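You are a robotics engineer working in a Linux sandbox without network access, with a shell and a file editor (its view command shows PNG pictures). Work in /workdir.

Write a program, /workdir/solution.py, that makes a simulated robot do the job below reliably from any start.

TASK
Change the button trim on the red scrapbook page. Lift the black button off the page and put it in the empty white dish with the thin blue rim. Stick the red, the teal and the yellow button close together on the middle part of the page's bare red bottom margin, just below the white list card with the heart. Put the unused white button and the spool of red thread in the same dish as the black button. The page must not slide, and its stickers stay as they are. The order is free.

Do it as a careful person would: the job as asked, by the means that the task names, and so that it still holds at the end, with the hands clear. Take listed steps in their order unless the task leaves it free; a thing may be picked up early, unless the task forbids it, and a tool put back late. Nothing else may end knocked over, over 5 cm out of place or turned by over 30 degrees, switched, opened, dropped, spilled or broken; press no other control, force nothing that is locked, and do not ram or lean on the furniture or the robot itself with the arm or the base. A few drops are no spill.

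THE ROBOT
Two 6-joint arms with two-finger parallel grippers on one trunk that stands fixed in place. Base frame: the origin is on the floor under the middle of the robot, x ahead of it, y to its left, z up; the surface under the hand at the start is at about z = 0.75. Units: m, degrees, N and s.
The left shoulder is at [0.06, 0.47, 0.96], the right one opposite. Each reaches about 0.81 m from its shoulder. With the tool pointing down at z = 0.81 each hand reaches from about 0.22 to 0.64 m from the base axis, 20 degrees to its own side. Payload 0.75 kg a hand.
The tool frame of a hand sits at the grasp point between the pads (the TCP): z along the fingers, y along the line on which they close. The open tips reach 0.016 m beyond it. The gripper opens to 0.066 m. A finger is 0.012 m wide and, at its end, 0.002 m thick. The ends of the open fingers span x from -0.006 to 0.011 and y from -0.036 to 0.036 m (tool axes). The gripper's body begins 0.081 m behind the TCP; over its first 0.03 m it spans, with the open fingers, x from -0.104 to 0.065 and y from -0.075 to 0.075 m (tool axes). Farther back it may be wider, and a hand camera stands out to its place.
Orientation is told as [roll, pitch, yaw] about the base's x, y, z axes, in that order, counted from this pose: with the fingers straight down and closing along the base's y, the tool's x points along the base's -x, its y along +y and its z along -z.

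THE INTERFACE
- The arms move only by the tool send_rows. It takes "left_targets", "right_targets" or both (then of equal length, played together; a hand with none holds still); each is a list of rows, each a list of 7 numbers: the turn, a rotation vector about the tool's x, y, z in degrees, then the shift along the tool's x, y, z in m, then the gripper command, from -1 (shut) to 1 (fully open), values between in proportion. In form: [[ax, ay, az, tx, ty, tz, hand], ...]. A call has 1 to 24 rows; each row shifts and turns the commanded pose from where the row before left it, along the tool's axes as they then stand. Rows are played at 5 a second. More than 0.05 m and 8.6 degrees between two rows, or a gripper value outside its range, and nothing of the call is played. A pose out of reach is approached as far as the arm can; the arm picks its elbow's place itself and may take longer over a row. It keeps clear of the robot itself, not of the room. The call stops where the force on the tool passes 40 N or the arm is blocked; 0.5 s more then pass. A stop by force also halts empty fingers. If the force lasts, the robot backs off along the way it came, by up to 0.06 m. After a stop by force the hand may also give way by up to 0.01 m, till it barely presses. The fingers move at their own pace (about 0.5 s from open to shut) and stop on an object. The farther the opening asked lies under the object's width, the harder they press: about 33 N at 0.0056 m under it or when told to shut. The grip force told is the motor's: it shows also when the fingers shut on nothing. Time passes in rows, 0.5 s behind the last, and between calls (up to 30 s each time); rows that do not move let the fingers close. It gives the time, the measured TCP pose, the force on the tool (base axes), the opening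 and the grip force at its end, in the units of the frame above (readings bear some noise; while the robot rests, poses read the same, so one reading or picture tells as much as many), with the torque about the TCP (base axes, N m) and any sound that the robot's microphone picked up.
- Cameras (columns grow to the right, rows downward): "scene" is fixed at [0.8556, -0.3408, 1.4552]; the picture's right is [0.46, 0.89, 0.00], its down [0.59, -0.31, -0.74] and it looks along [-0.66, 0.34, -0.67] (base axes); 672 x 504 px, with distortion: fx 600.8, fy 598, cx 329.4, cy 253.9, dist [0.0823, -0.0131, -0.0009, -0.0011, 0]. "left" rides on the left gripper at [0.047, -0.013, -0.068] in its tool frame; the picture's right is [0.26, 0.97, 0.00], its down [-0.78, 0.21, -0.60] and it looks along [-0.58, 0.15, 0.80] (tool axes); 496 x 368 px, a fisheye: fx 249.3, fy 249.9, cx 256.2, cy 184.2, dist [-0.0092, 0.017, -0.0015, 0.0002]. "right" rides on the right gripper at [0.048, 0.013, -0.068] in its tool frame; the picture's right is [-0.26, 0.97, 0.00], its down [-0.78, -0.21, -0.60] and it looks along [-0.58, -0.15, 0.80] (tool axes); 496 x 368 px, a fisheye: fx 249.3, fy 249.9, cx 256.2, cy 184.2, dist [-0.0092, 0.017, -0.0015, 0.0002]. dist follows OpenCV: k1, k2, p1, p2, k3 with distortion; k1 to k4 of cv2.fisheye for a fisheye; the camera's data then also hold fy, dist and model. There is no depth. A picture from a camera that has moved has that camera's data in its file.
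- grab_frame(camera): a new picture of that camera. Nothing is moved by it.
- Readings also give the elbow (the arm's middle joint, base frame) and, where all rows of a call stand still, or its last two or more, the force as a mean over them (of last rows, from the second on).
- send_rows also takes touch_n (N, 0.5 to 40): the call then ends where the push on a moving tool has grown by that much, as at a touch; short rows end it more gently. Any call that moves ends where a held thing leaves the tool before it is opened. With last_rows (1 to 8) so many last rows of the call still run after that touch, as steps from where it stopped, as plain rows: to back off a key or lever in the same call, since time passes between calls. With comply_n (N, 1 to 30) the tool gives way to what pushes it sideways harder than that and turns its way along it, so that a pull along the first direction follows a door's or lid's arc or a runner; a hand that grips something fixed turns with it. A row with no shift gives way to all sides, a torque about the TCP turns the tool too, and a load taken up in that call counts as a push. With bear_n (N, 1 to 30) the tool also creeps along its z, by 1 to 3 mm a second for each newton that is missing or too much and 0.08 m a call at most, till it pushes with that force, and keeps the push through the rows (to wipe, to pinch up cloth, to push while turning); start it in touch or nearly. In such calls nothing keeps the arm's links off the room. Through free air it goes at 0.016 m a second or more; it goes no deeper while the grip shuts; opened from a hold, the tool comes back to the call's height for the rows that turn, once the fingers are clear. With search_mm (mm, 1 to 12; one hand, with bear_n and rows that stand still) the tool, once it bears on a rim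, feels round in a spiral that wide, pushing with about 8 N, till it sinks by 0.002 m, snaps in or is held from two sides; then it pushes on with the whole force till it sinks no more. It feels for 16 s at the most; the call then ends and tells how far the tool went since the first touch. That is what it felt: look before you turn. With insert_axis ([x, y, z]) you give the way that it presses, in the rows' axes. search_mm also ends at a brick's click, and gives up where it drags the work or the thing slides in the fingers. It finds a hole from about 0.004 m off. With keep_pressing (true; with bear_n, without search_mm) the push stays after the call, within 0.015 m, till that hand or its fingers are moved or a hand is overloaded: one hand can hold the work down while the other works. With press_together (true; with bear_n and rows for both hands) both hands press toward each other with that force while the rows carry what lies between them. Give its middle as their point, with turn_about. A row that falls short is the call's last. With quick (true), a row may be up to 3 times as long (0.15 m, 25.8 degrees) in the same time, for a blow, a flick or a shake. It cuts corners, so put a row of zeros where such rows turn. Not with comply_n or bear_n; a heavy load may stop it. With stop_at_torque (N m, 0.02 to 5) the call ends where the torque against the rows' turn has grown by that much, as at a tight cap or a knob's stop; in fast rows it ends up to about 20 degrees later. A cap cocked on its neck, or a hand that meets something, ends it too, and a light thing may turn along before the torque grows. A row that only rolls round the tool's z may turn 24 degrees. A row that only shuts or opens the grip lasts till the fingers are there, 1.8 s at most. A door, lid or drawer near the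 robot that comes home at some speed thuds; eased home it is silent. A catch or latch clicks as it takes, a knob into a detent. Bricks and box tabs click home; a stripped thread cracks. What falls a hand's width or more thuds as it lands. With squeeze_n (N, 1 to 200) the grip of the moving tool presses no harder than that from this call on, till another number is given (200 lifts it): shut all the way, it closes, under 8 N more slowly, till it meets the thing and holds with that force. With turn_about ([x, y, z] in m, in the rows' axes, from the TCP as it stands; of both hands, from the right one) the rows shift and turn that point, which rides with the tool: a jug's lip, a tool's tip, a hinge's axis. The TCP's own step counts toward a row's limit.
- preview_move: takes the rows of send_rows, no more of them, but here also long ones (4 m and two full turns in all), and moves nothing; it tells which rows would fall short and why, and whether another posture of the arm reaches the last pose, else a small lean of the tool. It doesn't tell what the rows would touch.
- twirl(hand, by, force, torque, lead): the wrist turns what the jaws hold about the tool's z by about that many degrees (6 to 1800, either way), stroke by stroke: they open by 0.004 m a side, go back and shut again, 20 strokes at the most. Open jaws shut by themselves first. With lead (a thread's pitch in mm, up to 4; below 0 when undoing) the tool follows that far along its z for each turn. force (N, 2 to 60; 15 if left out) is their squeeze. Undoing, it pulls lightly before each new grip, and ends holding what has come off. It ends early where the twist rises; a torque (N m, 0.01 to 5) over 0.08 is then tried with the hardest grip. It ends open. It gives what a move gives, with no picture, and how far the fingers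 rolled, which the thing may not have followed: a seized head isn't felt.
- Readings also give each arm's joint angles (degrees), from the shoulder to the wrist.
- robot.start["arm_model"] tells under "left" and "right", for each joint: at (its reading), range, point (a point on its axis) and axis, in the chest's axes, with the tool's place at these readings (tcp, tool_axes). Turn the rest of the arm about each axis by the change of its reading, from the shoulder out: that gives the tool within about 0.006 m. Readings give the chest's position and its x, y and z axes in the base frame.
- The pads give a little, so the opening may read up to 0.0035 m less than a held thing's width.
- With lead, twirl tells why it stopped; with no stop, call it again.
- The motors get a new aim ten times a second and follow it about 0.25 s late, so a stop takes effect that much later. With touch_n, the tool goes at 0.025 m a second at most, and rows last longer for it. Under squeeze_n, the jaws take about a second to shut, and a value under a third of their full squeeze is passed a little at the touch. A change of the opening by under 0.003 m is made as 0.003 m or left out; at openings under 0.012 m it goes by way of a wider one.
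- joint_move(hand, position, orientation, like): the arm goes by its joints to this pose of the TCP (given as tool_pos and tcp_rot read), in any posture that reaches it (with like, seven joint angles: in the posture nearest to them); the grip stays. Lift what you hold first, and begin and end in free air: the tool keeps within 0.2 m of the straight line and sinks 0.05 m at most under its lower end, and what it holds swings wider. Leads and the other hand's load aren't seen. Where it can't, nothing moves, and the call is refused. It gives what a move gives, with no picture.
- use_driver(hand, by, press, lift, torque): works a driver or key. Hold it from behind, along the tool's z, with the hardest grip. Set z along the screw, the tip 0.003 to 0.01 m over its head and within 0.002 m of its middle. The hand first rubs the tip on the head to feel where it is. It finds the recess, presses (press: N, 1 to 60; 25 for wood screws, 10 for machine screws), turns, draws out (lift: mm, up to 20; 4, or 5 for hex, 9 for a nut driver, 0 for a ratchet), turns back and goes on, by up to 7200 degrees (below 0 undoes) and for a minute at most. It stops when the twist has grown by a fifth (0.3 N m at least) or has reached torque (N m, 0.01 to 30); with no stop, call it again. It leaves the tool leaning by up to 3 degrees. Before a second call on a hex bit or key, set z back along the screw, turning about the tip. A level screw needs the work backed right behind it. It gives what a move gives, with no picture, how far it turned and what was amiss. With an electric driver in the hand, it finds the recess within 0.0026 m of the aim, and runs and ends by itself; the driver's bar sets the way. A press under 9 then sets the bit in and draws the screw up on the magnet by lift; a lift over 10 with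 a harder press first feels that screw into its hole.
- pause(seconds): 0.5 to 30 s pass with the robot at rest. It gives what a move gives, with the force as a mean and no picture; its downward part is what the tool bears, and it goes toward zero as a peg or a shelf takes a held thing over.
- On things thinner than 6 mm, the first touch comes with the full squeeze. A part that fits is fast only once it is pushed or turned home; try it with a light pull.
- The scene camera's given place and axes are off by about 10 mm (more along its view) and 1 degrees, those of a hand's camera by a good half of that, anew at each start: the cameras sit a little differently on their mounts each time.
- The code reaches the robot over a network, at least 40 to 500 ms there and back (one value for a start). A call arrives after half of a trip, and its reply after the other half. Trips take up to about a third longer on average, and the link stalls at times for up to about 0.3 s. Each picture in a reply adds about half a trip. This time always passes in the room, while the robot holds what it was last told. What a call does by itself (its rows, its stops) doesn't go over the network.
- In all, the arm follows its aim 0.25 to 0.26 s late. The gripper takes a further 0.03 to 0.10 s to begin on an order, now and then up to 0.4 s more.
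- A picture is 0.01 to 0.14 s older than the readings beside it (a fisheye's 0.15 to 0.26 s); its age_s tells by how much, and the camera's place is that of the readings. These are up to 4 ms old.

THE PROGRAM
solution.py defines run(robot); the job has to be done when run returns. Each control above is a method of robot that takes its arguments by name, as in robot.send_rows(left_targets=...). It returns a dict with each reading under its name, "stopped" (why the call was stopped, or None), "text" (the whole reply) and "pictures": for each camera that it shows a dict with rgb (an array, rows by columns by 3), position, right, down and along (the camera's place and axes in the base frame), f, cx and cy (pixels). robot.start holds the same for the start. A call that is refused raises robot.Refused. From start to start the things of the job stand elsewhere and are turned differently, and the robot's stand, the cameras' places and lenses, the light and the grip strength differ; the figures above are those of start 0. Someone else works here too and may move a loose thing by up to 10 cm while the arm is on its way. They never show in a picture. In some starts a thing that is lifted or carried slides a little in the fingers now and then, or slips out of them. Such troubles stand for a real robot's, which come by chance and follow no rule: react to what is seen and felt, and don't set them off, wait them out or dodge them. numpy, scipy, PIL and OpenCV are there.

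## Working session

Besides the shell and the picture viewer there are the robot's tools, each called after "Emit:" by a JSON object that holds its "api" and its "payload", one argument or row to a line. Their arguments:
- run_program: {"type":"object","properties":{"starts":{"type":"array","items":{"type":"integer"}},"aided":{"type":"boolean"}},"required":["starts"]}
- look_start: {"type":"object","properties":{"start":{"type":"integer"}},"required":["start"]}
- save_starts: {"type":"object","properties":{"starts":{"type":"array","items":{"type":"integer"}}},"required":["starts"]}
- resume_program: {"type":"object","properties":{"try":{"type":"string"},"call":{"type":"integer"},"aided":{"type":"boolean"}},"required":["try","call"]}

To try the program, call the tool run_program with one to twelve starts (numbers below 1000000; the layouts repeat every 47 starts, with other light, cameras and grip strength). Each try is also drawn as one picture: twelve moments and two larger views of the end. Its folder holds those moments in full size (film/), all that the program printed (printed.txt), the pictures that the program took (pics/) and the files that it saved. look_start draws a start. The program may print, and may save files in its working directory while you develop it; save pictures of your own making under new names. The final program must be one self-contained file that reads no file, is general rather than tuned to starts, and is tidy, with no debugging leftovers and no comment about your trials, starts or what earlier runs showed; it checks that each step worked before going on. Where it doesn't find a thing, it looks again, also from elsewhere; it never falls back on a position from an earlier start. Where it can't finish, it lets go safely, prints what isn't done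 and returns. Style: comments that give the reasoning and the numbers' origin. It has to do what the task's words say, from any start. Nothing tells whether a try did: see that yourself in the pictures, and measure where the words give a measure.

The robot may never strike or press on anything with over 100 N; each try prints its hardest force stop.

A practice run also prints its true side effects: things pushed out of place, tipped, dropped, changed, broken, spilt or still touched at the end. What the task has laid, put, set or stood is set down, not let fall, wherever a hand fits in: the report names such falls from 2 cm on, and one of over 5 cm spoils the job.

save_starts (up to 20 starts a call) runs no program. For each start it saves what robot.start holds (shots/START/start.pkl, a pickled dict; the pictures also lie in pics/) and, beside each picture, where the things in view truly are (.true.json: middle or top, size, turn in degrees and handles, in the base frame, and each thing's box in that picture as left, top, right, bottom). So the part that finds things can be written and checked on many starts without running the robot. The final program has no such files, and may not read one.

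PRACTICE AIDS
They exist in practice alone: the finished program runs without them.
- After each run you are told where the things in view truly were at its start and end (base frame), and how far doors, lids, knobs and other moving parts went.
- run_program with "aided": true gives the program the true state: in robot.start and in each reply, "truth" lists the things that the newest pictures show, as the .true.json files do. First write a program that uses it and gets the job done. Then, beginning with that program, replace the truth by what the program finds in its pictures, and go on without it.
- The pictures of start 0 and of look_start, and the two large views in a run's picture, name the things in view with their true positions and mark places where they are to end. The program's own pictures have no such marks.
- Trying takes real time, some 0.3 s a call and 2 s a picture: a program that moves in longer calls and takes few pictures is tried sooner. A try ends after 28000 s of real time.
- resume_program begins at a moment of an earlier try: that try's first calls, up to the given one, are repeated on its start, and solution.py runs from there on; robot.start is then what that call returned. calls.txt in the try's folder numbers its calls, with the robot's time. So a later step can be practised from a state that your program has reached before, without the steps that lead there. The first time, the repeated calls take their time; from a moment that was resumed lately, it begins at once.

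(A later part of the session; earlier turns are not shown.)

```bash
cd /workdir && cat src/7_bench.py src/8_job.py
```

```text
# ---------------------------------------------------------------- knowing the table

WHOLE_TABLE = (0.45, 0.0), np.array([0.28, 0.45])      # middle and half size of what the hands can reach
NEARBY = 0.12           # someone may move a thing by up to 0.1 m
SURE = 0.5              # a likeness above that of the scraps and the print
CARD = TABLE + 0.0016   # the top of the list card, on which the black button lies


class Bench:
    """The arms, the cameras and what they have seen on the table."""

    def __init__(self, robot):
        self.robot, self.page = robot, None
        self.arms = [Arm(robot, side) for side in ("left", "right")]
        self.active, self.first_views = self.arms[0], []
        self.scene = SceneCamera(robot.start["pictures"]["scene"])
        self.dish, self.spool = Dish("dish", 0.11, 0.024), Spool()
        self.black, self.white = Button("black button", 0.023, (0, 0), dark=True), Button("white button", 0.03, (0, 0))
        self.red, self.teal = Button("red button", 0.025, (0.98, 0.08)), Button("teal button", 0.023, (-0.49, 0.05))
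        self.yellow = Button("yellow button", 0.028, (0.25, -0.89))
        # The spool comes before the red button, whose search must leave out the red thread.
        self.things = [self.dish, self.spool, self.black, self.white, self.red, self.teal, self.yellow]

    def around(self, *but):
        """The things that a hand has to keep clear of."""
        return [thing for thing in self.things if thing.xy is not None and thing not in but]

    def overview(self):
        return View(self.robot.grab_frame(camera="scene")["pictures"]["scene"], self.scene)

    def travel(self, arm, tip, axes):
        """Take the tips to a point: an empty hand above the spool's height, a load no higher than it must go."""
        load = arm.load
        cruise, hanging = (TABLE + 0.04, load.GRIP_HEIGHT) if load else (TABLE + 0.075, 0.0)
        if self.spool.xy is None:
            cruise += 0.04
        for tries_left in (2, 1, 0):
            try:
                return arm.follow(lowest_route(arm, arm.joints(tip, axes), self.around(load), cruise, hanging))
            except Halt:        # mostly the joints' friction, which the robot takes for a force
                if not tries_left:
                    raise

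    def park(self, arm):
        """Beside the shoulder, out of the other arm's way and of the scene camera's view."""
        tip = np.array([0.3, 0.42 * arm.outward, 1.0])
        if np.linalg.norm(arm.tip - tip) > 0.05:
            arm.opening = FULL_GAP
            self.travel(arm, tip, leaning(-70 * arm.outward, 10))

    def use(self, arm):
        """Make this the arm that works, with the other out of its way."""
        self.park(self.arms[arm is self.arms[0]])
        self.active = arm
        return arm

    def look_from(self, arm, xy, back, aside, z, turned, tilt):
        """A picture of xy, taken from nearer the shoulder and to one side, with the hand turned inward."""
        radial = bearing(xy - arm.chain.shoulder[:2])
        while True:
            tip = at(xy - back * unit(radial) + aside * arm.outward * unit(radial + 90), z)
            axes = leaning(radial - turned * arm.outward, tilt)
            if arm.joints(tip, axes)[2] > 45:
                break
            back, tilt = back + 0.01, min(tilt + 1, 42)
        tip[2] += max(0.0, 0.02 - headroom(tip + hand_points(arm.opening) @ axes.T, self.around(arm.load), 0.02))
        self.travel(arm, tip, axes)
        return arm.look()

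    def find_page(self):
        """A first place of the page: from the scene camera, else from the hands' cameras high over the table."""
        views = [self.overview()]
        for arm, aside in itertools.product(self.arms, (0.0, 0.25)):
            with contextlib.suppress(Trouble):
                self.page = Page(views)
                return views[0]
            views.append(self.look_from(self.use(arm), np.array([0.6, aside * arm.outward]), 0.15, 0, 1.05, 20, 35))
        self.page = Page(views)
        return views[0]

    def calibrate(self):
        """Show each hand's camera the page in postures like those of the work, and fit. Returns the views."""
        for arm in self.arms:
            self.park(arm)
        calibration, views = Calibration([*self.arms, self.scene]), [self.find_page()]
        calibration.add(views[0], self.page)
        margin = self.page.world((0, -0.1))
        for arm in sorted(self.arms, key=lambda arm: -apart(margin, arm.chain.shoulder)):
            own = [self.use(arm).look()]
            # Heights, sides, turns and tilts differ, so that each joint's offset shows in its own way.
            for stand in ((0.22, -0.05, 1.0, 30, 20), (0.12, 0.1, 0.93, 50, 25), (0.08, 0.08, 0.85, 20, 32),
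                          (0.08, -0.03, 0.85, 45, 32), (0.12, -0.08, 0.92, 20, 30)):
                with contextlib.suppress(Halt):
                    own.append(self.look_from(arm, margin, *stand))
            calibration.fingers[arm] = find_fingers(own)
            for view in own:
                view.place()
                view.valid = view.usable_pixels()
                calibration.add(view, self.page)
            if calibration.links(arm) < 2:
                raise Trouble(f"the {arm.side} camera's pictures of the page do not match")
            views += own
        calibration.solve()
        self.page = Page(views)
        if self.page.refine(views) < SURE:
            raise Trouble("the page's margin is not to be made out")
        return views

    def in_dish(self, xy):
        return xy is not None and self.dish.xy is not None and apart(xy, self.dish.xy) < self.dish.radius - 0.01

    def floor_at(self, xy):
        if self.in_dish(xy):
            return self.dish.surface(apart(xy, self.dish.xy))
        if self.page.covers(xy):
            return PAPER if self.page.bare(self.page.local(xy), 0.002) > 0.5 else CARD
        return TABLE

    def note(self, thing, xy, seen):
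        """Record where a thing is; the dish takes its contents along."""
        if thing is self.dish:
            for other in self.around(thing):
                if self.in_dish(other.xy):
                    other.xy = other.xy + xy - thing.xy
        else:
            thing.floor = self.floor_at(xy)
        thing.xy, thing.seen = xy, seen

    def likeliest(self, thing, views, middle, half, decoys=()):
        """The place in a patch of these views that looks like the thing, or None."""
        twins = [self.spool.xy] if thing is self.red and self.spool.xy is not None else []
        xy, likeness = thing.locate(views, middle, half, self.page, [*twins, *decoys])
        return xy if likeness > SURE else None

    def spot(self, thing, views, middle, half):
        """Look for a thing in a patch of these views and note its place; tells whether it was there."""
        xy = self.likeliest(thing, views, middle, half)
        if xy is not None:
            self.note(thing, xy, seen=True)
        return xy is not None

    def confirm(self, thing, view, middle, half):
        """Like spot, for one close view: here the thing's holes have to show, too."""
        if thing is self.dish:
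            return self.spot(thing, [view], middle, half)
        # Its colour may not tell (red on red, white on white); then the holes do, unless they are another's.
        alone = middle is thing.xy and all(apart(other.xy, middle) > 0.018 for other in self.around(thing, self.dish))
        # Holes match by 0.7 and more, print on scraps by up to 0.5; black on black they may be fainter than that.
        for guess, least in ((self.likeliest(thing, [view], middle, half), 0.2 if thing.dark else 0.6),
                             (middle if alone else None, 0.6)):
            xy = None if guess is None else thing.centre(view, guess, self.floor_at(guess) + thing.height, least)
            if xy is not None:
                self.note(thing, xy, seen=True)
                return True
        return False

    def clutter(self, spots, half):
        """How uneven the table looks about each spot, as a range of log brightness, in the view where it is least."""
        points, ranges = at(spots[:, None] + Grid((0, 0), half, 0.003).xy.reshape(-1, 2), TABLE), []
        for view in self.first_views:
            rgb, shown = view.colours(points)
            ranges.append(np.where(shown.all(1), np.ptp(np.log(rgb + 8), axis=1).max(-1), np.inf))
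        return np.min(ranges, 0)

    def watch(self, arm):
        """A new picture from this hand; it also tells whether the tall things still stand where they did."""
        view = arm.look()
        for thing in self.around(arm.load):
            if thing in (self.dish, self.spool) and apart(thing.xy, arm.tip) < 0.25:
                self.spot(thing, [view], thing.xy, NEARBY)
        return view

    def examine(self, thing, xy):
        """Close pictures about xy from up to three sides. Returns the one that shows the thing, or None."""
        arm = self.active
        if not arm.load:
            arm = self.use(min(self.arms, key=lambda arm: apart(xy, arm.chain.shoulder) - 0.1 * (arm is self.active)))
            arm.opening = FULL_GAP
        for back, aside, height, turned in ((0.0, 0.0, 0.07, 40), (0.05, 0.0, 0.13, 10), (-0.03, -0.04, 0.1, 70)):
            z = TABLE + (arm.load.GRIP_HEIGHT + 0.04 if arm.load else height)
            with contextlib.suppress(Halt):
                view = self.look_from(arm, xy, back, aside, z, turned, 34)
                if any(self.confirm(thing, view, xy, NEARBY) for _ in thing.postures()):
                    return view
        return None

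    def leads(self, thing):
        """Places where a thing may be: its last, then what looks like it from afar as the hands scan the table."""
        tried, views = [], []
        if thing.xy is not None:
            tried.append(thing.xy)
            yield thing.xy
        stands = itertools.product(self.arms, ((0.36, 0.28), (0.52, 0.28), (0.66, 0.08), (0.5, 0.05), (0.34, 0.05)))
        for arm, (x, y) in [(None, (0, 0)), *(() if self.active.load else stands)]:
            if arm:
                self.use(arm).opening = FULL_GAP
                with contextlib.suppress(Halt):
                    view = self.look_from(arm, np.array([x, y * arm.outward]), 0.06, 0.0, TABLE + 0.13, 40, 34)
                    views = [*views[-2:], view]
            wide = views + [self.overview()]
            for _ in thing.postures():
                xy = self.likeliest(thing, wide, *WHOLE_TABLE, tried)
                if xy is not None:
                    tried.append(xy)
                    yield xy

    def search(self, thing):
        """Look for a thing anew, till a close picture shows it. Returns that picture."""
        for xy in self.leads(thing):
            view = self.examine(thing, xy)
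            if view:
                return view
        raise Unseen(f"the {thing.name} is not to be seen")

    def survey(self):
        self.first_views = self.calibrate()
        self.black.floor = CARD
        for thing in self.things:
            self.spot(thing, self.first_views, *WHOLE_TABLE)
        # The tall things have to be known before a hand goes low.
        for thing in (self.dish, self.spool):
            if not thing.seen:
                with contextlib.suppress(Unseen):
                    self.search(thing)
# ---------------------------------------------------------------- the job

# The row in the page's frame: its middle is under the list card and midway across the bare margin
# (v -0.153 to -0.105); the buttons have 4 mm between them.
ROW_MIDDLE, ROW_GAP = np.array([-0.014, -0.129]), 0.004
RELAY_COST = 4.0        # handing a thing over by way of the table, in the units of strain()


class Job(Bench):

    def __init__(self, robot):
        super().__init__(robot)
        self.row = {self.yellow: 0, self.red: -1, self.teal: 1}     # on which side of the row's middle
        # In the dish the buttons lie side by side at the foot of the far wall, which leaves the bottom to the spool.
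        self.dish_spots = {self.black: (0.02, 0.0155), self.white: (0.017, -0.0145), self.spool: (0.0, 0.0)}
        # The row comes first, as pressing it tells the fingertips' true height, which the black button needs.
        # The spool, which could be knocked over in the dish, comes last.
        self.order = [*self.row, *self.dish_spots]
        self.pressed, self.mishaps = set(), []

    # ---- planning

    def home(self, thing):
        """Where the thing is to go, by what is known now."""
        if thing in self.row:
            u, v = ROW_MIDDLE
            if thing is not self.yellow and self.is_home(self.yellow):
                u = self.page.local(self.yellow.xy)[0]
            return self.page.world((u + self.row[thing] * (self.yellow.radius + ROW_GAP + thing.radius), v))
        if self.dish.xy is None:
            raise Trouble("the dish is not to be seen")
        # The spool has to stand on the flat bottom; a button may lie 7 mm up the wall.
        reach, spare = (Dish.FLAT - 0.002, 0.006) if thing is self.spool else (Dish.FLAT + 0.007, 0.002)
        spots = np.vstack([part * (reach - thing.radius) * unit(np.arange(0, 360, 10)) for part in (0.3, 0.7, 1.0)])
        room = np.full(len(spots), thing.radius + spare)
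        for other in self.around(thing, self.dish):
            room = np.minimum(room, apart(spots, other.xy - self.dish.xy) - other.radius)
        return self.dish.xy + spots[np.argmax(room - 0.01 * apart(spots, self.dish_spots[thing]))]

    def is_home(self, thing):
        if not thing.seen:
            return False
        if thing not in self.row:
            return self.in_dish(thing.xy)
        # 8 mm off, the widest button still lies wholly on the margin.
        return not thing.fallen and (abs(self.page.local(thing.xy) - self.page.local(self.home(thing))) < 0.008).all()

    def is_done(self, thing):
        return self.is_home(thing) and (thing in self.pressed or thing not in self.row)

    def stance(self, arm, thing, xy, tilt):
        def dislike(heading):
            # The twine leaves the fingers room beside the black button only within 25 degrees of this heading.
            on_card = thing is self.black and self.page.covers(xy)
            cost = on_card * (max(abs(wrap(heading - self.page.yaw - 110)) - 25, 0) / 5) ** 2
            cost += (xy is thing.xy) * (max(thing.askew(heading) - 8, 0) / 4) ** 2
            return cost + sum(2 * ramp(abs(wrap(heading - failed)), 30, 0)
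                              for who, where, failed in self.mishaps if who is arm and apart(where, xy) < 0.025)

        tip = at(xy, self.release_height(thing, xy) + thing.GRIP_HEIGHT + thing.RELEASE * self.in_dish(xy))
        return best_stance(arm, tip, 2 * (thing.radius + thing.ROOM), self.around(thing), tilt, dislike)

    def release_height(self, thing, xy):
        """The lowest that its underside can go at xy: in the dish its edge meets the wall."""
        return self.dish.surface(apart(xy, self.dish.xy) + thing.radius) if self.in_dish(xy) else self.floor_at(xy)

    def leg(self, arm, thing, start, end):
        """Cost and tilt of one carry. The tilt is kept throughout, so that the thing stays level."""
        def cost(xy, tilt):
            return self.stance(arm, thing, xy, tilt).cost + ((tilt - 31) / 6) ** 2     # the camera sees best near 30

        return min((cost(start, tilt) + cost(end, tilt), tilt) for tilt in TILTS)

    def free_spots(self, thing):
        """Bare places on the table in front of the robot, those nearest to both shoulders first."""
        spots = Grid((0.4, 0.0), np.array([0.12, 0.15]), 0.03).xy.reshape(-1, 2)
        room = np.min([apart(spots, other.xy) - other.radius for other in self.around()], 0)
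        free = (room > 0.05) & ~self.page.covers(spots, 0.035)
        cost = np.max([apart(spots, arm.chain.shoulder) for arm in self.arms], 0)
        cost += 0.02 / (spots[:, 0] - PLATFORM_FRONT) + ramp(self.clutter(spots, thing.radius + 0.015), 0.25, 0.8)
        return spots[free][np.argsort(cost[free])]

    def plan(self, thing):
        """The arm and tilt for the next carry, and a place on the table if the other arm has to take over."""
        home = self.home(thing)
        options = [(*self.leg(arm, thing, thing.xy, home), arm, None) for arm in self.arms]
        if min(option[0] for option in options) > RELAY_COST:
            for spot, (first, second) in itertools.product(self.free_spots(thing)[:4], (self.arms, self.arms[::-1])):
                cost, tilt = self.leg(first, thing, thing.xy, spot)
                options.append((cost + self.leg(second, thing, spot, home)[0] + RELAY_COST, tilt, first, spot))
        cost, tilt, arm, spot = min(options, key=lambda option: option[0])
        if cost > HOPELESS:
            raise Trouble(f"no hand has room to reach the {thing.name} and its place")
        return arm, tilt, spot

    # ---- handling

    def approach(self, arm, thing, tilt):
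        """Bring the open hand over the thing and see that it is still there. Returns the heading."""
        expected, heading = thing.xy, self.stance(arm, thing, thing.xy, tilt).heading
        self.use(arm).opening = 2 * (thing.radius + thing.ROOM)
        self.travel(arm, at(expected, thing.top + 0.03), leaning(heading, tilt))
        if not self.confirm(thing, self.watch(arm), thing.xy, NEARBY):
            raise Trouble(f"the {thing.name} is not where it seemed to be")
        if apart(thing.xy, expected) > 0.02 or thing.askew(heading) > 25:
            raise Trouble(f"the {thing.name} has been moved")
        return heading

    def grip_point(self, arm, thing, heading):
        """A new, close look at the thing: where the fingertips are to take it."""
        xy = thing.centre(arm.look(), thing.xy, thing.top)
        if xy is None:
            raise Trouble(f"the {thing.name} does not show between the fingers")
        thing.xy = xy
        # On the page, go by this hand's presses: under their load the tips read about 1 mm too low.
        extra = 0.0013 + np.median(arm.touches or -0.0004) if self.page.covers(xy) else 0.0
        return at(xy + thing.GRIP_AHEAD * unit(heading), thing.floor + thing.GRIP_HEIGHT + extra)

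    def take(self, arm, thing, tilt):
        """Pick the thing up. Returns the middle of its underside from the fingertips, in the tool's axes."""
        heading = self.approach(arm, thing, tilt)
        axes = leaning(heading, tilt)
        for leeway in (0.0, 0.0, 0.0, 0.0, 0.0002, 0.0004, 0.0007, 0.001):
            above = at(thing.xy + thing.GRIP_AHEAD * unit(heading), thing.floor + thing.GRIP_HEIGHT + 0.014)
            arm.follow([arm.joints(above, axes)], step=0.006)
            goal = self.grip_point(arm, thing, heading)
            arm.aim(goal, 0.0008)
            arm.sink(goal[2])
            miss = arm.tip - self.grip_point(arm, thing, heading)
            # Fingers that shut while they touch the page would drag it; too high, they miss a button's edge.
            lowest, highest = (-0.0009, 0.00015) if self.page.covers(thing.xy) else (-0.004, thing.GRIP_HEIGHT / 3)
            if apart(miss, (0, 0)) < 0.0025 + leeway and lowest - leeway < miss[2] < highest + leeway:
                break
            arm.rise(0.025)
        else:
            raise Trouble(f"the fingers do not come down squarely beside the {thing.name}")
        arm.grip(0.0)
        arm.load, thing.seen = thing, False
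        self.pressed.discard(thing)
        arm.check_load()
        tip, axes = arm.pose()
        hold = (at(thing.xy + axes[:2, 1] * ((tip[:2] - thing.xy) @ axes[:2, 1]), thing.floor) - tip) @ axes
        arm.rise(0.03)
        return hold

    def check_page(self, view):
        """Fit the page's place to a close view; if that fails, someone has moved it."""
        if self.page.refine([view]) < 0.6:
            views = [view, self.overview()]
            self.page = Page(views)
            if self.page.refine(views) < SURE:
                raise Trouble("the page's margin is not to be made out")

    def carry(self, arm, thing, tilt, spot):
        """Bring the load above its place, which may have been moved meanwhile. Returns the place and the axes."""
        searched = False
        for _ in range(4):
            xy = self.home(thing) if spot is None else spot
            stance = self.stance(arm, thing, xy, tilt)
            if stance.cost > HOPELESS:
                break
            axes = leaning(stance.heading, tilt)
            self.travel(arm, at(xy, self.floor_at(xy) + thing.GRIP_HEIGHT + 0.032), axes)
            view = self.watch(arm)
            if spot is not None:
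                return spot, axes
            if thing in self.row:
                self.check_page(view)
            elif not (self.confirm(self.dish, view, self.dish.xy, NEARBY) or searched):
                searched = bool(self.search(self.dish))
                continue
            if apart(self.home(thing), xy) < 0.015:
                return self.home(thing), axes
        raise Trouble(f"the {arm.side} hand does not get to the {thing.name}'s place")

    def put(self, arm, thing, tilt, hold, spot):
        """Set the load down at its home, or at spot if one is given."""
        xy, axes = self.carry(arm, thing, tilt, spot)
        floor = self.release_height(thing, xy)
        arm.follow([arm.joints(at(xy, floor + 0.013) - axes @ hold, axes)], step=0.006)
        into_dish, dish_was, view = self.in_dish(xy), self.dish.xy, self.watch(arm)
        if into_dish and apart(self.dish.xy, dish_was) > 0.006:
            raise Trouble("the dish has been moved")
        # The thing may have slid in the fingers on the way.
        tip, axes = arm.pose()
        underside = tip + axes @ hold
        seen = thing.centre(view, underside[:2], underside[2] + thing.height)
        goal = at(xy, floor + thing.RELEASE) - (at(underside if seen is None else seen, underside[2]) - tip)
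        arm.aim(goal, 0.0008 if thing in self.row else 0.0015)
        arm.sink(goal[2])
        arm.load = None
        arm.grip(2 * (thing.radius + 0.7 * thing.ROOM))
        self.note(thing, xy, seen=False)
        arm.rise(thing.height + 0.025)
        if not self.confirm(thing, self.watch(arm), thing.xy, 0.04):
            raise Trouble(f"the {thing.name} does not show where it was set down")

    def move(self, thing):
        """One carry; if the thing's place cannot be got at in two tries, it goes back to where it was."""
        arm, tilt, spot = self.plan(thing)
        hold = self.take(arm, thing, tilt)
        for place in (spot, spot, thing.xy):
            try:
                return self.put(arm, thing, tilt, hold, place)
            except Trouble as trouble:
                if not arm.load:
                    raise
                self.learn(trouble)
                arm.rise(0.02)
        raise Trouble(f"the {thing.name} has no place to go")

    def turn_over(self, thing):
        """Right a button that lies on its face.

        Taken at a steep tilt, it stands on edge once the hand is rolled over; the tilts are the steepest that
        the housing and the camera allow. Held lightly and drawn back along the table, it then pivots between
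        the pads till it leans far enough to tip the right way.
        """
        steep, rolled, opening, options = 42, -52, 2 * thing.radius + 0.012, []
        for arm, spot in itertools.product(self.arms, self.free_spots(thing)[:6]):
            stance = best_stance(arm, at(spot, TABLE + 0.007), opening, self.around(thing), rolled)
            options.append((stance.cost + self.stance(arm, thing, thing.xy, steep).cost, stance.heading, arm, spot))
        cost, heading, arm, spot = min(options, key=lambda option: option[0], default=(np.inf,) * 4)
        if cost > HOPELESS:
            raise Trouble(f"there is no room to turn the {thing.name} over")
        hold = self.take(arm, thing, steep) + leaning(0, steep).T @ UP * thing.height / 2
        axes = leaning(heading, rolled)
        goal = at(spot + 0.01 * unit(heading), TABLE + thing.radius) - axes @ hold
        self.travel(arm, goal + 0.02 * UP, axes)
        arm.aim(goal, 0.005)
        arm.sink(goal[2])
        arm.grip(0.0, squeeze=2)
        arm.load = None
        self.note(thing, spot, seen=False)
        arm.nudge(goal - at(0.018 * unit(heading), thing.radius / 2))
        arm.grip(opening)
        arm.rise(0.05)

    def stick(self, thing):
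        """Press a button down with the shut fingertips on its middle, so that they cannot touch the page."""
        options = [(*self.leg(arm, thing, thing.xy, thing.xy), arm) for arm in self.arms]
        _, tilt, arm = min(options, key=lambda option: option[0])
        axes = leaning(self.approach(arm, thing, tilt), tilt)
        top, arm.opening = at(thing.xy, thing.top), 0.0
        arm.follow([arm.joints(top + 0.01 * UP, axes)], step=0.006)
        arm.aim(top, 0.002)
        held_up = arm.press(top[2])
        arm.rise(0.03)
        arm.grip(2 * (thing.radius + thing.ROOM))
        if abs(held_up) > 0.0035 or not self.confirm(thing, arm.look(), thing.xy, 0.04):
            raise Trouble(f"the press did not come down on the {thing.name}")
        self.pressed.add(thing)
        arm.touches.append(held_up)

    def learn(self, trouble):
        """Tell of a mishap, and shun the stance in which it came about."""
        print(trouble)
        tip, axes = self.active.pose()
        self.mishaps.append((self.active, tip, bearing(axes[:, 2])))

    def let_go(self, arm):
        """Get the fingers out from between the things; what they still hold is set down on the spot."""
        thing, arm.load = arm.load, None
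        with contextlib.suppress(Halt):
            if arm.opening == 0 and arm.gap > 0.003:
                arm.sink(self.floor_at(arm.tip[:2]) + (thing.GRIP_HEIGHT if thing else 0.01))
                arm.grip(min(arm.gap + 0.008, FULL_GAP))
            if thing:
                self.note(thing, arm.tip[:2], seen=False)
            if arm.tip[2] < TABLE + 0.07:
                arm.rise(0.05)

    def deliver(self, thing):
        """Bring one thing home, starting anew from wherever it is found after a mishap."""
        for _ in range(12):
            if self.is_done(thing):
                return
            try:
                if not thing.seen:
                    self.search(thing)
                elif self.is_home(thing):
                    self.stick(thing)
                elif thing.fallen and thing in self.row:
                    self.turn_over(thing)
                else:
                    self.move(thing)
            except Unseen as trouble:
                print(trouble)
                return self.let_go(self.active)
            except Trouble as trouble:
                self.learn(trouble)
                self.let_go(self.active)
                thing.seen = False

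    def inspect(self):
        """A new look at everything, as something may have been moved since it was set down."""
        views = []
        for thing in self.around():
            if isinstance(thing, Button) and self.in_dish(thing.xy) and self.spool.fallen and self.is_home(self.spool):
                continue        # the lying spool may hide it
            if not any(self.confirm(thing, view, thing.xy, 0.02) for view in views[-1:]):
                thing.seen = False
                with contextlib.suppress(Trouble):
                    views.append(self.search(thing))

    def work(self):
        try:
            self.survey()
            for _ in range(3):
                for thing in self.order:
                    self.deliver(thing)
                self.inspect()
                if all(map(self.is_done, self.order)):
                    break
        except Trouble as trouble:
            print(trouble)
        for arm in self.arms:
            self.let_go(arm)
            with contextlib.suppress(Halt):
                self.park(arm)
        undone = [thing.name for thing in self.order if not self.is_done(thing)]
        print("Not done: " + ", ".join(undone) + "." if undone else "The job is done.")


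def run(robot):
    Job(robot).work()
```

```bash
cd /workdir && cat src/1_geom.py src/2_arm.py
```

```text
"""Change the button trim on a scrapbook page.

The arms' readings are a centimetre and some degrees off, so the program first calibrates joints and
cameras against the print on the page and against its own fingertips. Each thing is then taken and set
down under the eye of the hand's camera, with the fingers leaning away from the shoulder: upright they
do not reach the page. Units: metres, degrees, newtons; base frame unless told otherwise.
"""
import collections
import contextlib
import itertools

import cv2
import numpy as np
from scipy import ndimage
from scipy.optimize import least_squares
from scipy.spatial.transform import Rotation

TABLE = 0.75                    # the work surface, as given
PAPER = TABLE + 0.0003          # the page's red paper; its photos and cards lie up to 5 mm higher
UP = np.array([0.0, 0.0, 1.0])

# Outline of a finger's end in the tool frame, with y counted outward from the pad: far end and near end of
# the back's edge, the two corners of the tip, far end of the pad's edge. Measured in the hand cameras.
FINGER = np.array([[13.46, 11.76, -8.0], [8.42, 1.97, 16.0], [5.81, 0.07, 16.06],
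                   [-1.27, -0.04, 15.86], [-12.24, 2.98, -15.0]]) / 1000
TIP = np.array([-0.0013, 0.0, 0.016])   # between the two tip corners that are lowest when the hand leans
FULL_GAP = 0.066
SQUEEZE = 20                    # ample for these light things, and it leaves the thread undented


class Trouble(Exception):
    """A step did not work out; the text says what was seen."""


class Halt(Trouble):
    """The robot ended a move early."""


class Unseen(Trouble):
    """A thing was not found, though the whole table was searched."""


# ---------------------------------------------------------------- geometry

def turn(axis, degrees):
    """Rotation matrix about x, y or z (axis 0, 1 or 2)."""
    c, s = np.cos(np.radians(degrees)), np.sin(np.radians(degrees))
    i, j = (axis + 1) % 3, (axis + 2) % 3
    m = np.eye(3)
    m[i, i], m[i, j], m[j, i], m[j, j] = c, -s, s, c
    return m


def twist(vector):
    """Rotation matrix of a rotation vector in degrees."""
    return cv2.Rodrigues(np.radians(np.asarray(vector, float)))[0]


def unit(degrees):
    """Level unit vector(s) of a compass direction."""
    return np.stack([np.cos(np.radians(degrees)), np.sin(np.radians(degrees))], -1)


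def bearing(vector):
    return np.degrees(np.arctan2(vector[1], vector[0]))


def wrap(degrees):
    return (degrees + 180) % 360 - 180


def at(xy, z):
    """Point(s) above xy at height z."""
    xy = np.asarray(xy, float)[..., :2]
    return np.concatenate([xy, np.broadcast_to(z, xy.shape[:-1])[..., None]], -1)


def apart(a, b):
    """Level distance."""
    return np.linalg.norm(np.asarray(a)[..., :2] - np.asarray(b)[..., :2], axis=-1)


def leaning(heading, tilt):
    """Tool axes with the fingers pointing tilt degrees off the vertical toward heading.

    The jaws close level, across the heading, and the hand's camera is on top: at a tilt of 29 degrees it
    looks straight down on the fingertips. With a tilt below 0 the hand is rolled over, camera underneath.
    """
    return turn(2, heading) @ turn(1, -abs(tilt)) @ np.diag([np.sign(tilt), -np.sign(tilt), -1.0])


class Chain:
    """Kinematics of one arm. Joints: swing, lift, elbow bend, forearm roll, wrist bend, hand roll."""

    TOOL = turn(1, 90)      # tool axes in the forearm's frame with a straight wrist

    def __init__(self, start, side):
        model = start["arm_model"][side]
        points = np.array(model["point"])
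        self.shoulder = points[1] + start["chest position"]
        self.upper = np.linalg.norm(points[3] - points[1])
        self.fore = np.linalg.norm(points[5] - points[3])
        self.hand = np.linalg.norm(model["tcp"] - points[5])

    def forward(self, q):
        swing = turn(2, q[0])
        forearm = swing @ turn(1, q[2] - q[1])
        axes = forearm @ turn(0, q[3]) @ turn(1, q[4]) @ turn(0, q[5]) @ self.TOOL
        elbow = self.shoulder + self.upper * (swing @ turn(1, -q[1]))[:, 0]
        return elbow + self.fore * forearm[:, 0] + self.hand * axes[:, 2], axes

    def inverse(self, position, axes):
        """Joints with the elbow up and the wrist bent down; beyond reach the elbow comes out straight."""
        wrist = position - self.hand * axes[:, 2] - self.shoulder
        span, a, b = np.linalg.norm(wrist), self.upper, self.fore
        bend = np.arccos(np.clip((span ** 2 - a * a - b * b) / (2 * a * b), -1, 1))
        lift = np.degrees(np.arcsin(wrist[2] / span) + np.arctan2(b * np.sin(bend), a + b * np.cos(bend)))
        swing, bend = bearing(wrist), np.degrees(bend)
        m = (turn(2, swing) @ turn(1, bend - lift)).T @ axes @ self.TOOL.T
        wrist_joints = np.arctan2([m[1, 0], np.hypot(m[0, 1], m[0, 2]), m[0, 1]], [-m[2, 0], m[0, 0], m[0, 2]])
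        return np.r_[swing, lift, bend, np.degrees(wrist_joints)]


# ---------------------------------------------------------------- cameras

def sample(image, pixels):
    """Image values (all channels) at fractional pixels of any shape."""
    flat = np.nan_to_num(pixels).astype(np.float32)
    rows = flat.reshape(-1, flat.shape[-2], 2)
    values = cv2.remap(image, rows, None, cv2.INTER_LINEAR, borderMode=cv2.BORDER_CONSTANT)
    return values.reshape(pixels.shape[:-1] + image.shape[2:])


class View:
    """A picture with its lens. Its pose follows the owner's calibration (an Arm or the SceneCamera)."""

    def __init__(self, picture, owner, q=None, gap=None):
        self.rgb = np.asarray(picture["rgb"], np.float32)
        self.focal = np.array([picture["f"], picture.get("fy", picture["f"])])
        self.middle = np.array([picture["cx"], picture["cy"]])
        self.dist = np.array(picture.get("dist", np.zeros(5)), float)
        self.fisheye = picture.get("model") == "fisheye"
        self.owner, self.q, self.gap = owner, q, gap
        self.features = None
        self.place()
        self.valid = self.usable_pixels()

    def place(self):
        self.position, self.axes = self.owner.camera_pose(self.q, self.owner.errors)

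    def pixels(self, rays):
        """Pixels of directions given in the camera's axes."""
        d, across = self.dist, np.hypot(rays[..., 0], rays[..., 1]) + 1e-12
        angle = np.arctan2(across, rays[..., 2])
        if self.fisheye:
            t = np.minimum(angle, 1.6) ** 2
            flat = rays[..., :2] * (angle * (1 + t * (d[0] + t * (d[1] + t * (d[2] + t * d[3])))) / across)[..., None]
        else:
            radius = np.tan(np.minimum(angle, 0.9))     # the lens formula holds only near the picture
            x, y, t = rays[..., 0] * radius / across, rays[..., 1] * radius / across, radius ** 2
            k = 1 + t * (d[0] + t * (d[1] + t * d[4]))
            flat = np.stack([x * k + 2 * d[2] * x * y + d[3] * (t + 2 * x * x),
                             y * k + d[2] * (t + 2 * y * y) + 2 * d[3] * x * y], -1)
        return flat * self.focal + self.middle

    def project(self, points):
        return self.pixels((points - self.position) @ self.axes)

    def usable_pixels(self):
        """1 where the picture shows the room: not the fingers, nor the fisheye's dark corners."""
        valid = np.zeros(self.rgb.shape[:2], np.float32)
        valid[2:-2, 2:-2] = 1
        if self.q is None:
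            return valid
        rows, columns = np.indices(valid.shape)
        valid[np.hypot(columns - self.middle[0], rows - self.middle[1]) > 1.04 * self.focal[0]] = 0
        position, axes = self.owner.mount(self.owner.errors)
        knuckle = [[0.02, 0.08, -0.07], [0.025, 0.036, -0.048], [0.024, 0.024, -0.04]]
        bulk = np.vstack([knuckle, FINGER, [[-0.03, 0.004, -0.07], [-0.03, 0.08, -0.07]]])
        for side in (1, -1):
            corners = (bulk + [0, self.gap / 2, 0]) * [1, side, 1]
            outline = np.concatenate([np.linspace(a, b, 8) for a, b in zip(corners, np.roll(corners, -1, 0))])
            outline = np.round(self.pixels((outline - position) @ axes)).astype(np.int32)
            cv2.fillPoly(valid, [outline], 0)
            cv2.polylines(valid, [outline], True, 0, 5)
        return valid

    def colours(self, points):
        """Colours at points in the room, and whether the picture shows each."""
        pixels = self.project(points)
        return sample(self.rgb, pixels), sample(self.valid, pixels) > 0.99


class Grid:
    """A square patch of the table as an image: rows run along x, columns along y."""

    def __init__(self, middle, half, step):
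        self.step, self.corner = step, np.asarray(middle)[:2] - half
        count = np.round(2 * np.broadcast_to(half, 2) / step).astype(int) + 1
        self.xy = self.corner + step * np.moveaxis(np.indices(count), 0, -1)

    def picture(self, view, z):
        """What the view shows of the level plane at height z, as seen from straight above."""
        return view.colours(at(self.xy, z))


def picture_pose(picture):
    axes = np.column_stack([picture["right"], picture["down"], picture["along"]])
    return np.array(picture["position"], float), Rotation.from_matrix(axes).as_matrix()


class SceneCamera:
    """The fixed camera; errors are its shift (mm) and its turn (degrees) from the given pose."""

    SPREAD = np.array([10, 10, 10, 1, 1, 1.0])      # as given for this camera

    def __init__(self, picture):
        self.position, self.axes = picture_pose(picture)
        self.errors = np.zeros(6)

    def camera_pose(self, _, errors):
        return self.position + errors[:3] / 1000, twist(errors[3:]) @ self.axes
# ---------------------------------------------------------------- the arms

class Arm:
    """One arm with its camera. Joint vectors q are as read; points and axes are true, by the calibration.

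    errors: six joint offsets (degrees), then the camera's shift (mm) and turn (degrees) on its mount.
    """

    SPREAD = np.array([1.5, 1, 1, 2.5, 2, 2, 5, 5, 5, 0.4, 0.4, 0.5])
    # How far a joint's command must come back before friction lets the joint turn round: a little under
    # what the readings show, so that a correction falls short rather than overshoots.
    PLAY = np.array([0.25, 2.0, 0.7, 0.6, 0.5, 0.6])
    PRESS = 0.014       # the soft joints bear with about 0.5 N for each millimetre of command: 7 N

    def __init__(self, robot, side):
        self.robot, self.side, self.chain = robot, side, Chain(robot.start, side)
        self.outward = 1 if side == "left" else -1
        self.errors = np.zeros(12)
        self.read(robot.start)
        position, axes = self.chain.forward(self.q)
        camera, camera_axes = picture_pose(robot.start["pictures"][side])
        self.given_mount = (camera - position) @ axes, axes.T @ camera_axes
        self.command = self.q.copy()
        self.opening, self.load = FULL_GAP, None
        self.touches = []       # how far above a known surface the tips read when they pressed on it
        self.lead = np.array([-self.PLAY / 2, self.PLAY / 2])   # command minus reading, moving back and forth
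        self.lead[:, 1] += 0.5                                  # the arm's weight makes the lift joint sag

    def read(self, reply):
        # The pose is told ten times finer than the joint angles, so the joints are taken from it.
        roll, pitch, yaw = reply[self.side + "_tcp_rot"]
        axes = turn(2, yaw) @ turn(1, pitch) @ turn(0, roll) @ np.diag([-1.0, 1.0, -1.0])
        self.q = self.chain.inverse(np.array(reply[self.side + "_tool_pos"]), axes)
        self.gap = reply[self.side + "_finger_gap"]

    def mount(self, errors):
        return self.given_mount[0] + errors[6:9] / 1000, twist(errors[9:]) @ self.given_mount[1]

    def camera_pose(self, q, errors):
        position, axes = self.chain.forward(q + errors[:6])
        shift, mount_axes = self.mount(errors)
        return position + axes @ shift, axes @ mount_axes

    def pose(self, q=None):
        """The true place of the fingertips and the tool's true axes."""
        position, axes = self.chain.forward((self.q if q is None else q) + self.errors[:6])
        return position + axes @ TIP, axes

    @property
    def tip(self):
        return self.pose()[0]

    def joints(self, tip, axes):
        return self.chain.inverse(tip - axes @ TIP, axes) - self.errors[:6]

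    def levers(self, q=None):
        """How the fingertips move (m per degree) with each joint, as columns."""
        q = self.q if q is None else q
        tip = self.pose(q)[0]
        return np.column_stack([(self.pose(q + 0.1 * e)[0] - tip) * 10 for e in np.eye(6)])

    def look(self):
        picture = self.robot.grab_frame(camera=self.side)["pictures"][self.side]
        return View(picture, self, self.q.copy(), self.gap)

    def play(self, commands, step=0.04, rests=2, **options):
        """Command a list of joint vectors, in rows of at most step and 7.5 degrees, then some rows of rest."""
        grip = float(np.clip(2 * self.opening / FULL_GAP - 1, -1, 1))

        def row(a, b):
            (position, axes), (next_position, next_axes) = self.chain.forward(a), self.chain.forward(b)
            rotation = Rotation.from_matrix(axes.T @ next_axes).as_rotvec(degrees=True)
            return np.r_[rotation, (next_position - position) @ axes]

        def stations_after(a, b):
            for count in itertools.count(1):
                stations = np.linspace(a, b, count + 1)
                moves = np.reshape([row(*pair) for pair in zip(stations, stations[1:])], (-1, 2, 3))
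                if (np.linalg.norm(moves, axis=2) < (7.5, step)).all():
                    return stations[1:]

        commands = [self.command, *commands]
        stations = [q for pair in zip(commands, commands[1:]) for q in stations_after(*pair)] + commands[-1:] * rests
        for part in np.array_split(stations, -(-len(stations) // 24)):
            rows = [[*row(*pair).tolist(), grip] for pair in zip([self.command, *part], part)]
            try:
                reply = self.robot.send_rows(**{self.side + "_targets": rows}, **options)
            except self.robot.Refused as refusal:
                raise Halt(f"a move of the {self.side} hand was refused: {refusal}") from refusal
            self.read(reply)
            halted = reply["stopped"] or "out of reach" in reply["text"]
            self.command = self.q.copy() if halted else part[-1]        # a halt takes the command back to the hand
            self.check_load()
            if halted:
                raise Halt(f"the {self.side} hand was {reply['stopped'] or 'sent out of reach'}")

    def follow(self, path, **options):
        """Move through joint vectors, leading each joint by what its friction needs in its direction."""
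        lead, turned_at, sense, commands = self.command - self.q, self.q, np.zeros(6), []
        for before, q in zip([self.q, *path], path):
            way = np.sign(q - before) * (abs(q - before) > 0.02)
            turned_at = np.where((way != 0) & (way != sense), before, turned_at)
            sense = np.where(way != 0, way, sense)
            lead = np.select([way > 0, way < 0], [np.maximum(lead, self.lead[1]), np.minimum(lead, self.lead[0])], lead)
            commands.append(q + lead)
        self.play(commands, **options)
        for joint in np.flatnonzero((self.q - turned_at) * sense > 0.1):
            forth, lag = int(sense[joint] > 0), (self.command - self.q)[joint]
            self.lead[forth, joint] = lag
            if joint != 1:      # the lift joint's friction grows with its load: one way tells little of the other
                self.lead[1 - forth, joint] = lag - sense[joint] * self.PLAY[joint]

    def nudge(self, goal):
        """A move of a few millimetres by swing, lift and one more joint, which sets the reach.

        That is the wrist: a nearly straight elbow would have to turn far, and make the lift joint turn round.
        But with the forearm rolled by a quarter turn the wrist has next to no say in the reach.
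        """
        levers = self.levers()
        reach = abs((self.tip - self.chain.shoulder) @ levers)
        joints = [0, 1, 4 if reach[4] > reach[2] / 4 else 2]
        change = np.zeros(6)
        change[joints] = np.linalg.solve(levers[:, joints], goal - self.tip)
        change[abs(change) * np.linalg.norm(levers, axis=0) < 0.0004] = 0
        self.follow([self.q + change], step=0.006, rests=1)

    def lift_step(self, height):
        """The turn of the lift joint alone that raises the tips by height.

        Friction holds the other joints meanwhile, so the tips do not wander while they touch the page.
        """
        return np.eye(6)[1] * height / self.levers()[2, 1]

    def grip(self, opening, squeeze=SQUEEZE):
        self.opening = opening
        self.play([], rests=2, squeeze_n=squeeze)

    def check_load(self):
        """The pads give, so a held thing reads up to 3.5 mm thinner than it is."""
        load = self.load
        if load and not load.widths[0] - 0.0045 < self.gap < load.widths[1] + 0.002:
            load.xy, self.load = self.tip[:2], None
            raise Trouble(f"the {load.name} is not held: the fingers are {self.gap * 1000:.0f} mm apart")

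    def aim(self, goal, tolerance):
        """Bring the tips to where the lift joint alone takes them down to goal; tells how far off they stay."""
        for tries_left in range(5, -1, -1):
            lever = self.levers()[:, 1]
            arc, height = lever / lever[2], self.tip[2] - goal[2]
            miss = apart(self.tip, goal + arc * height)
            if miss > 0.03:     # friction and sag account for a centimetre at the most
                raise Trouble(f"the {self.side} hand is not where it was sent")
            if miss < tolerance or not tries_left:
                return miss
            # Each nudge goes down a little: turning the lift joint round would cost its whole play.
            self.nudge(goal + arc * max(height - 0.0008, min(height, 0.004)))

    def sink(self, z):
        """Lower the tips to z by the lift joint, which sticks and slips by about a millimetre."""
        for _ in range(6):
            rest = self.tip[2] - z
            if rest < 0.0005:
                break
            self.play([self.command - self.lift_step(max(rest - 0.001, 0.001))], step=0.0015, rests=1)
        # Left at the edge of its play, the joint would creep on.
        self.play([self.command + np.eye(6)[1] * self.PLAY[1] / 3], rests=0)

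    def press(self, z):
        """Bear on what lies at height z for a second. Tells how far above z the tips were held up."""
        self.play([self.command - self.lift_step(self.tip[2] - z + self.PRESS)], step=0.002, rests=3)
        return self.tip[2] - z

    def rise(self, height):
        """Straight up; by the lift joint alone till the tips are clear, as the others would drag them along."""
        tip, axes = self.pose()
        self.follow([self.q + self.lift_step(0.01)], step=0.008, rests=1)
        for _ in range(4):
            if self.tip[2] < tip[2] + 0.004:
                self.play([self.command + self.lift_step(0.007)], step=0.008, rests=1)
        self.follow([self.joints(tip + height * UP, axes)], step=0.008, rests=0)
```

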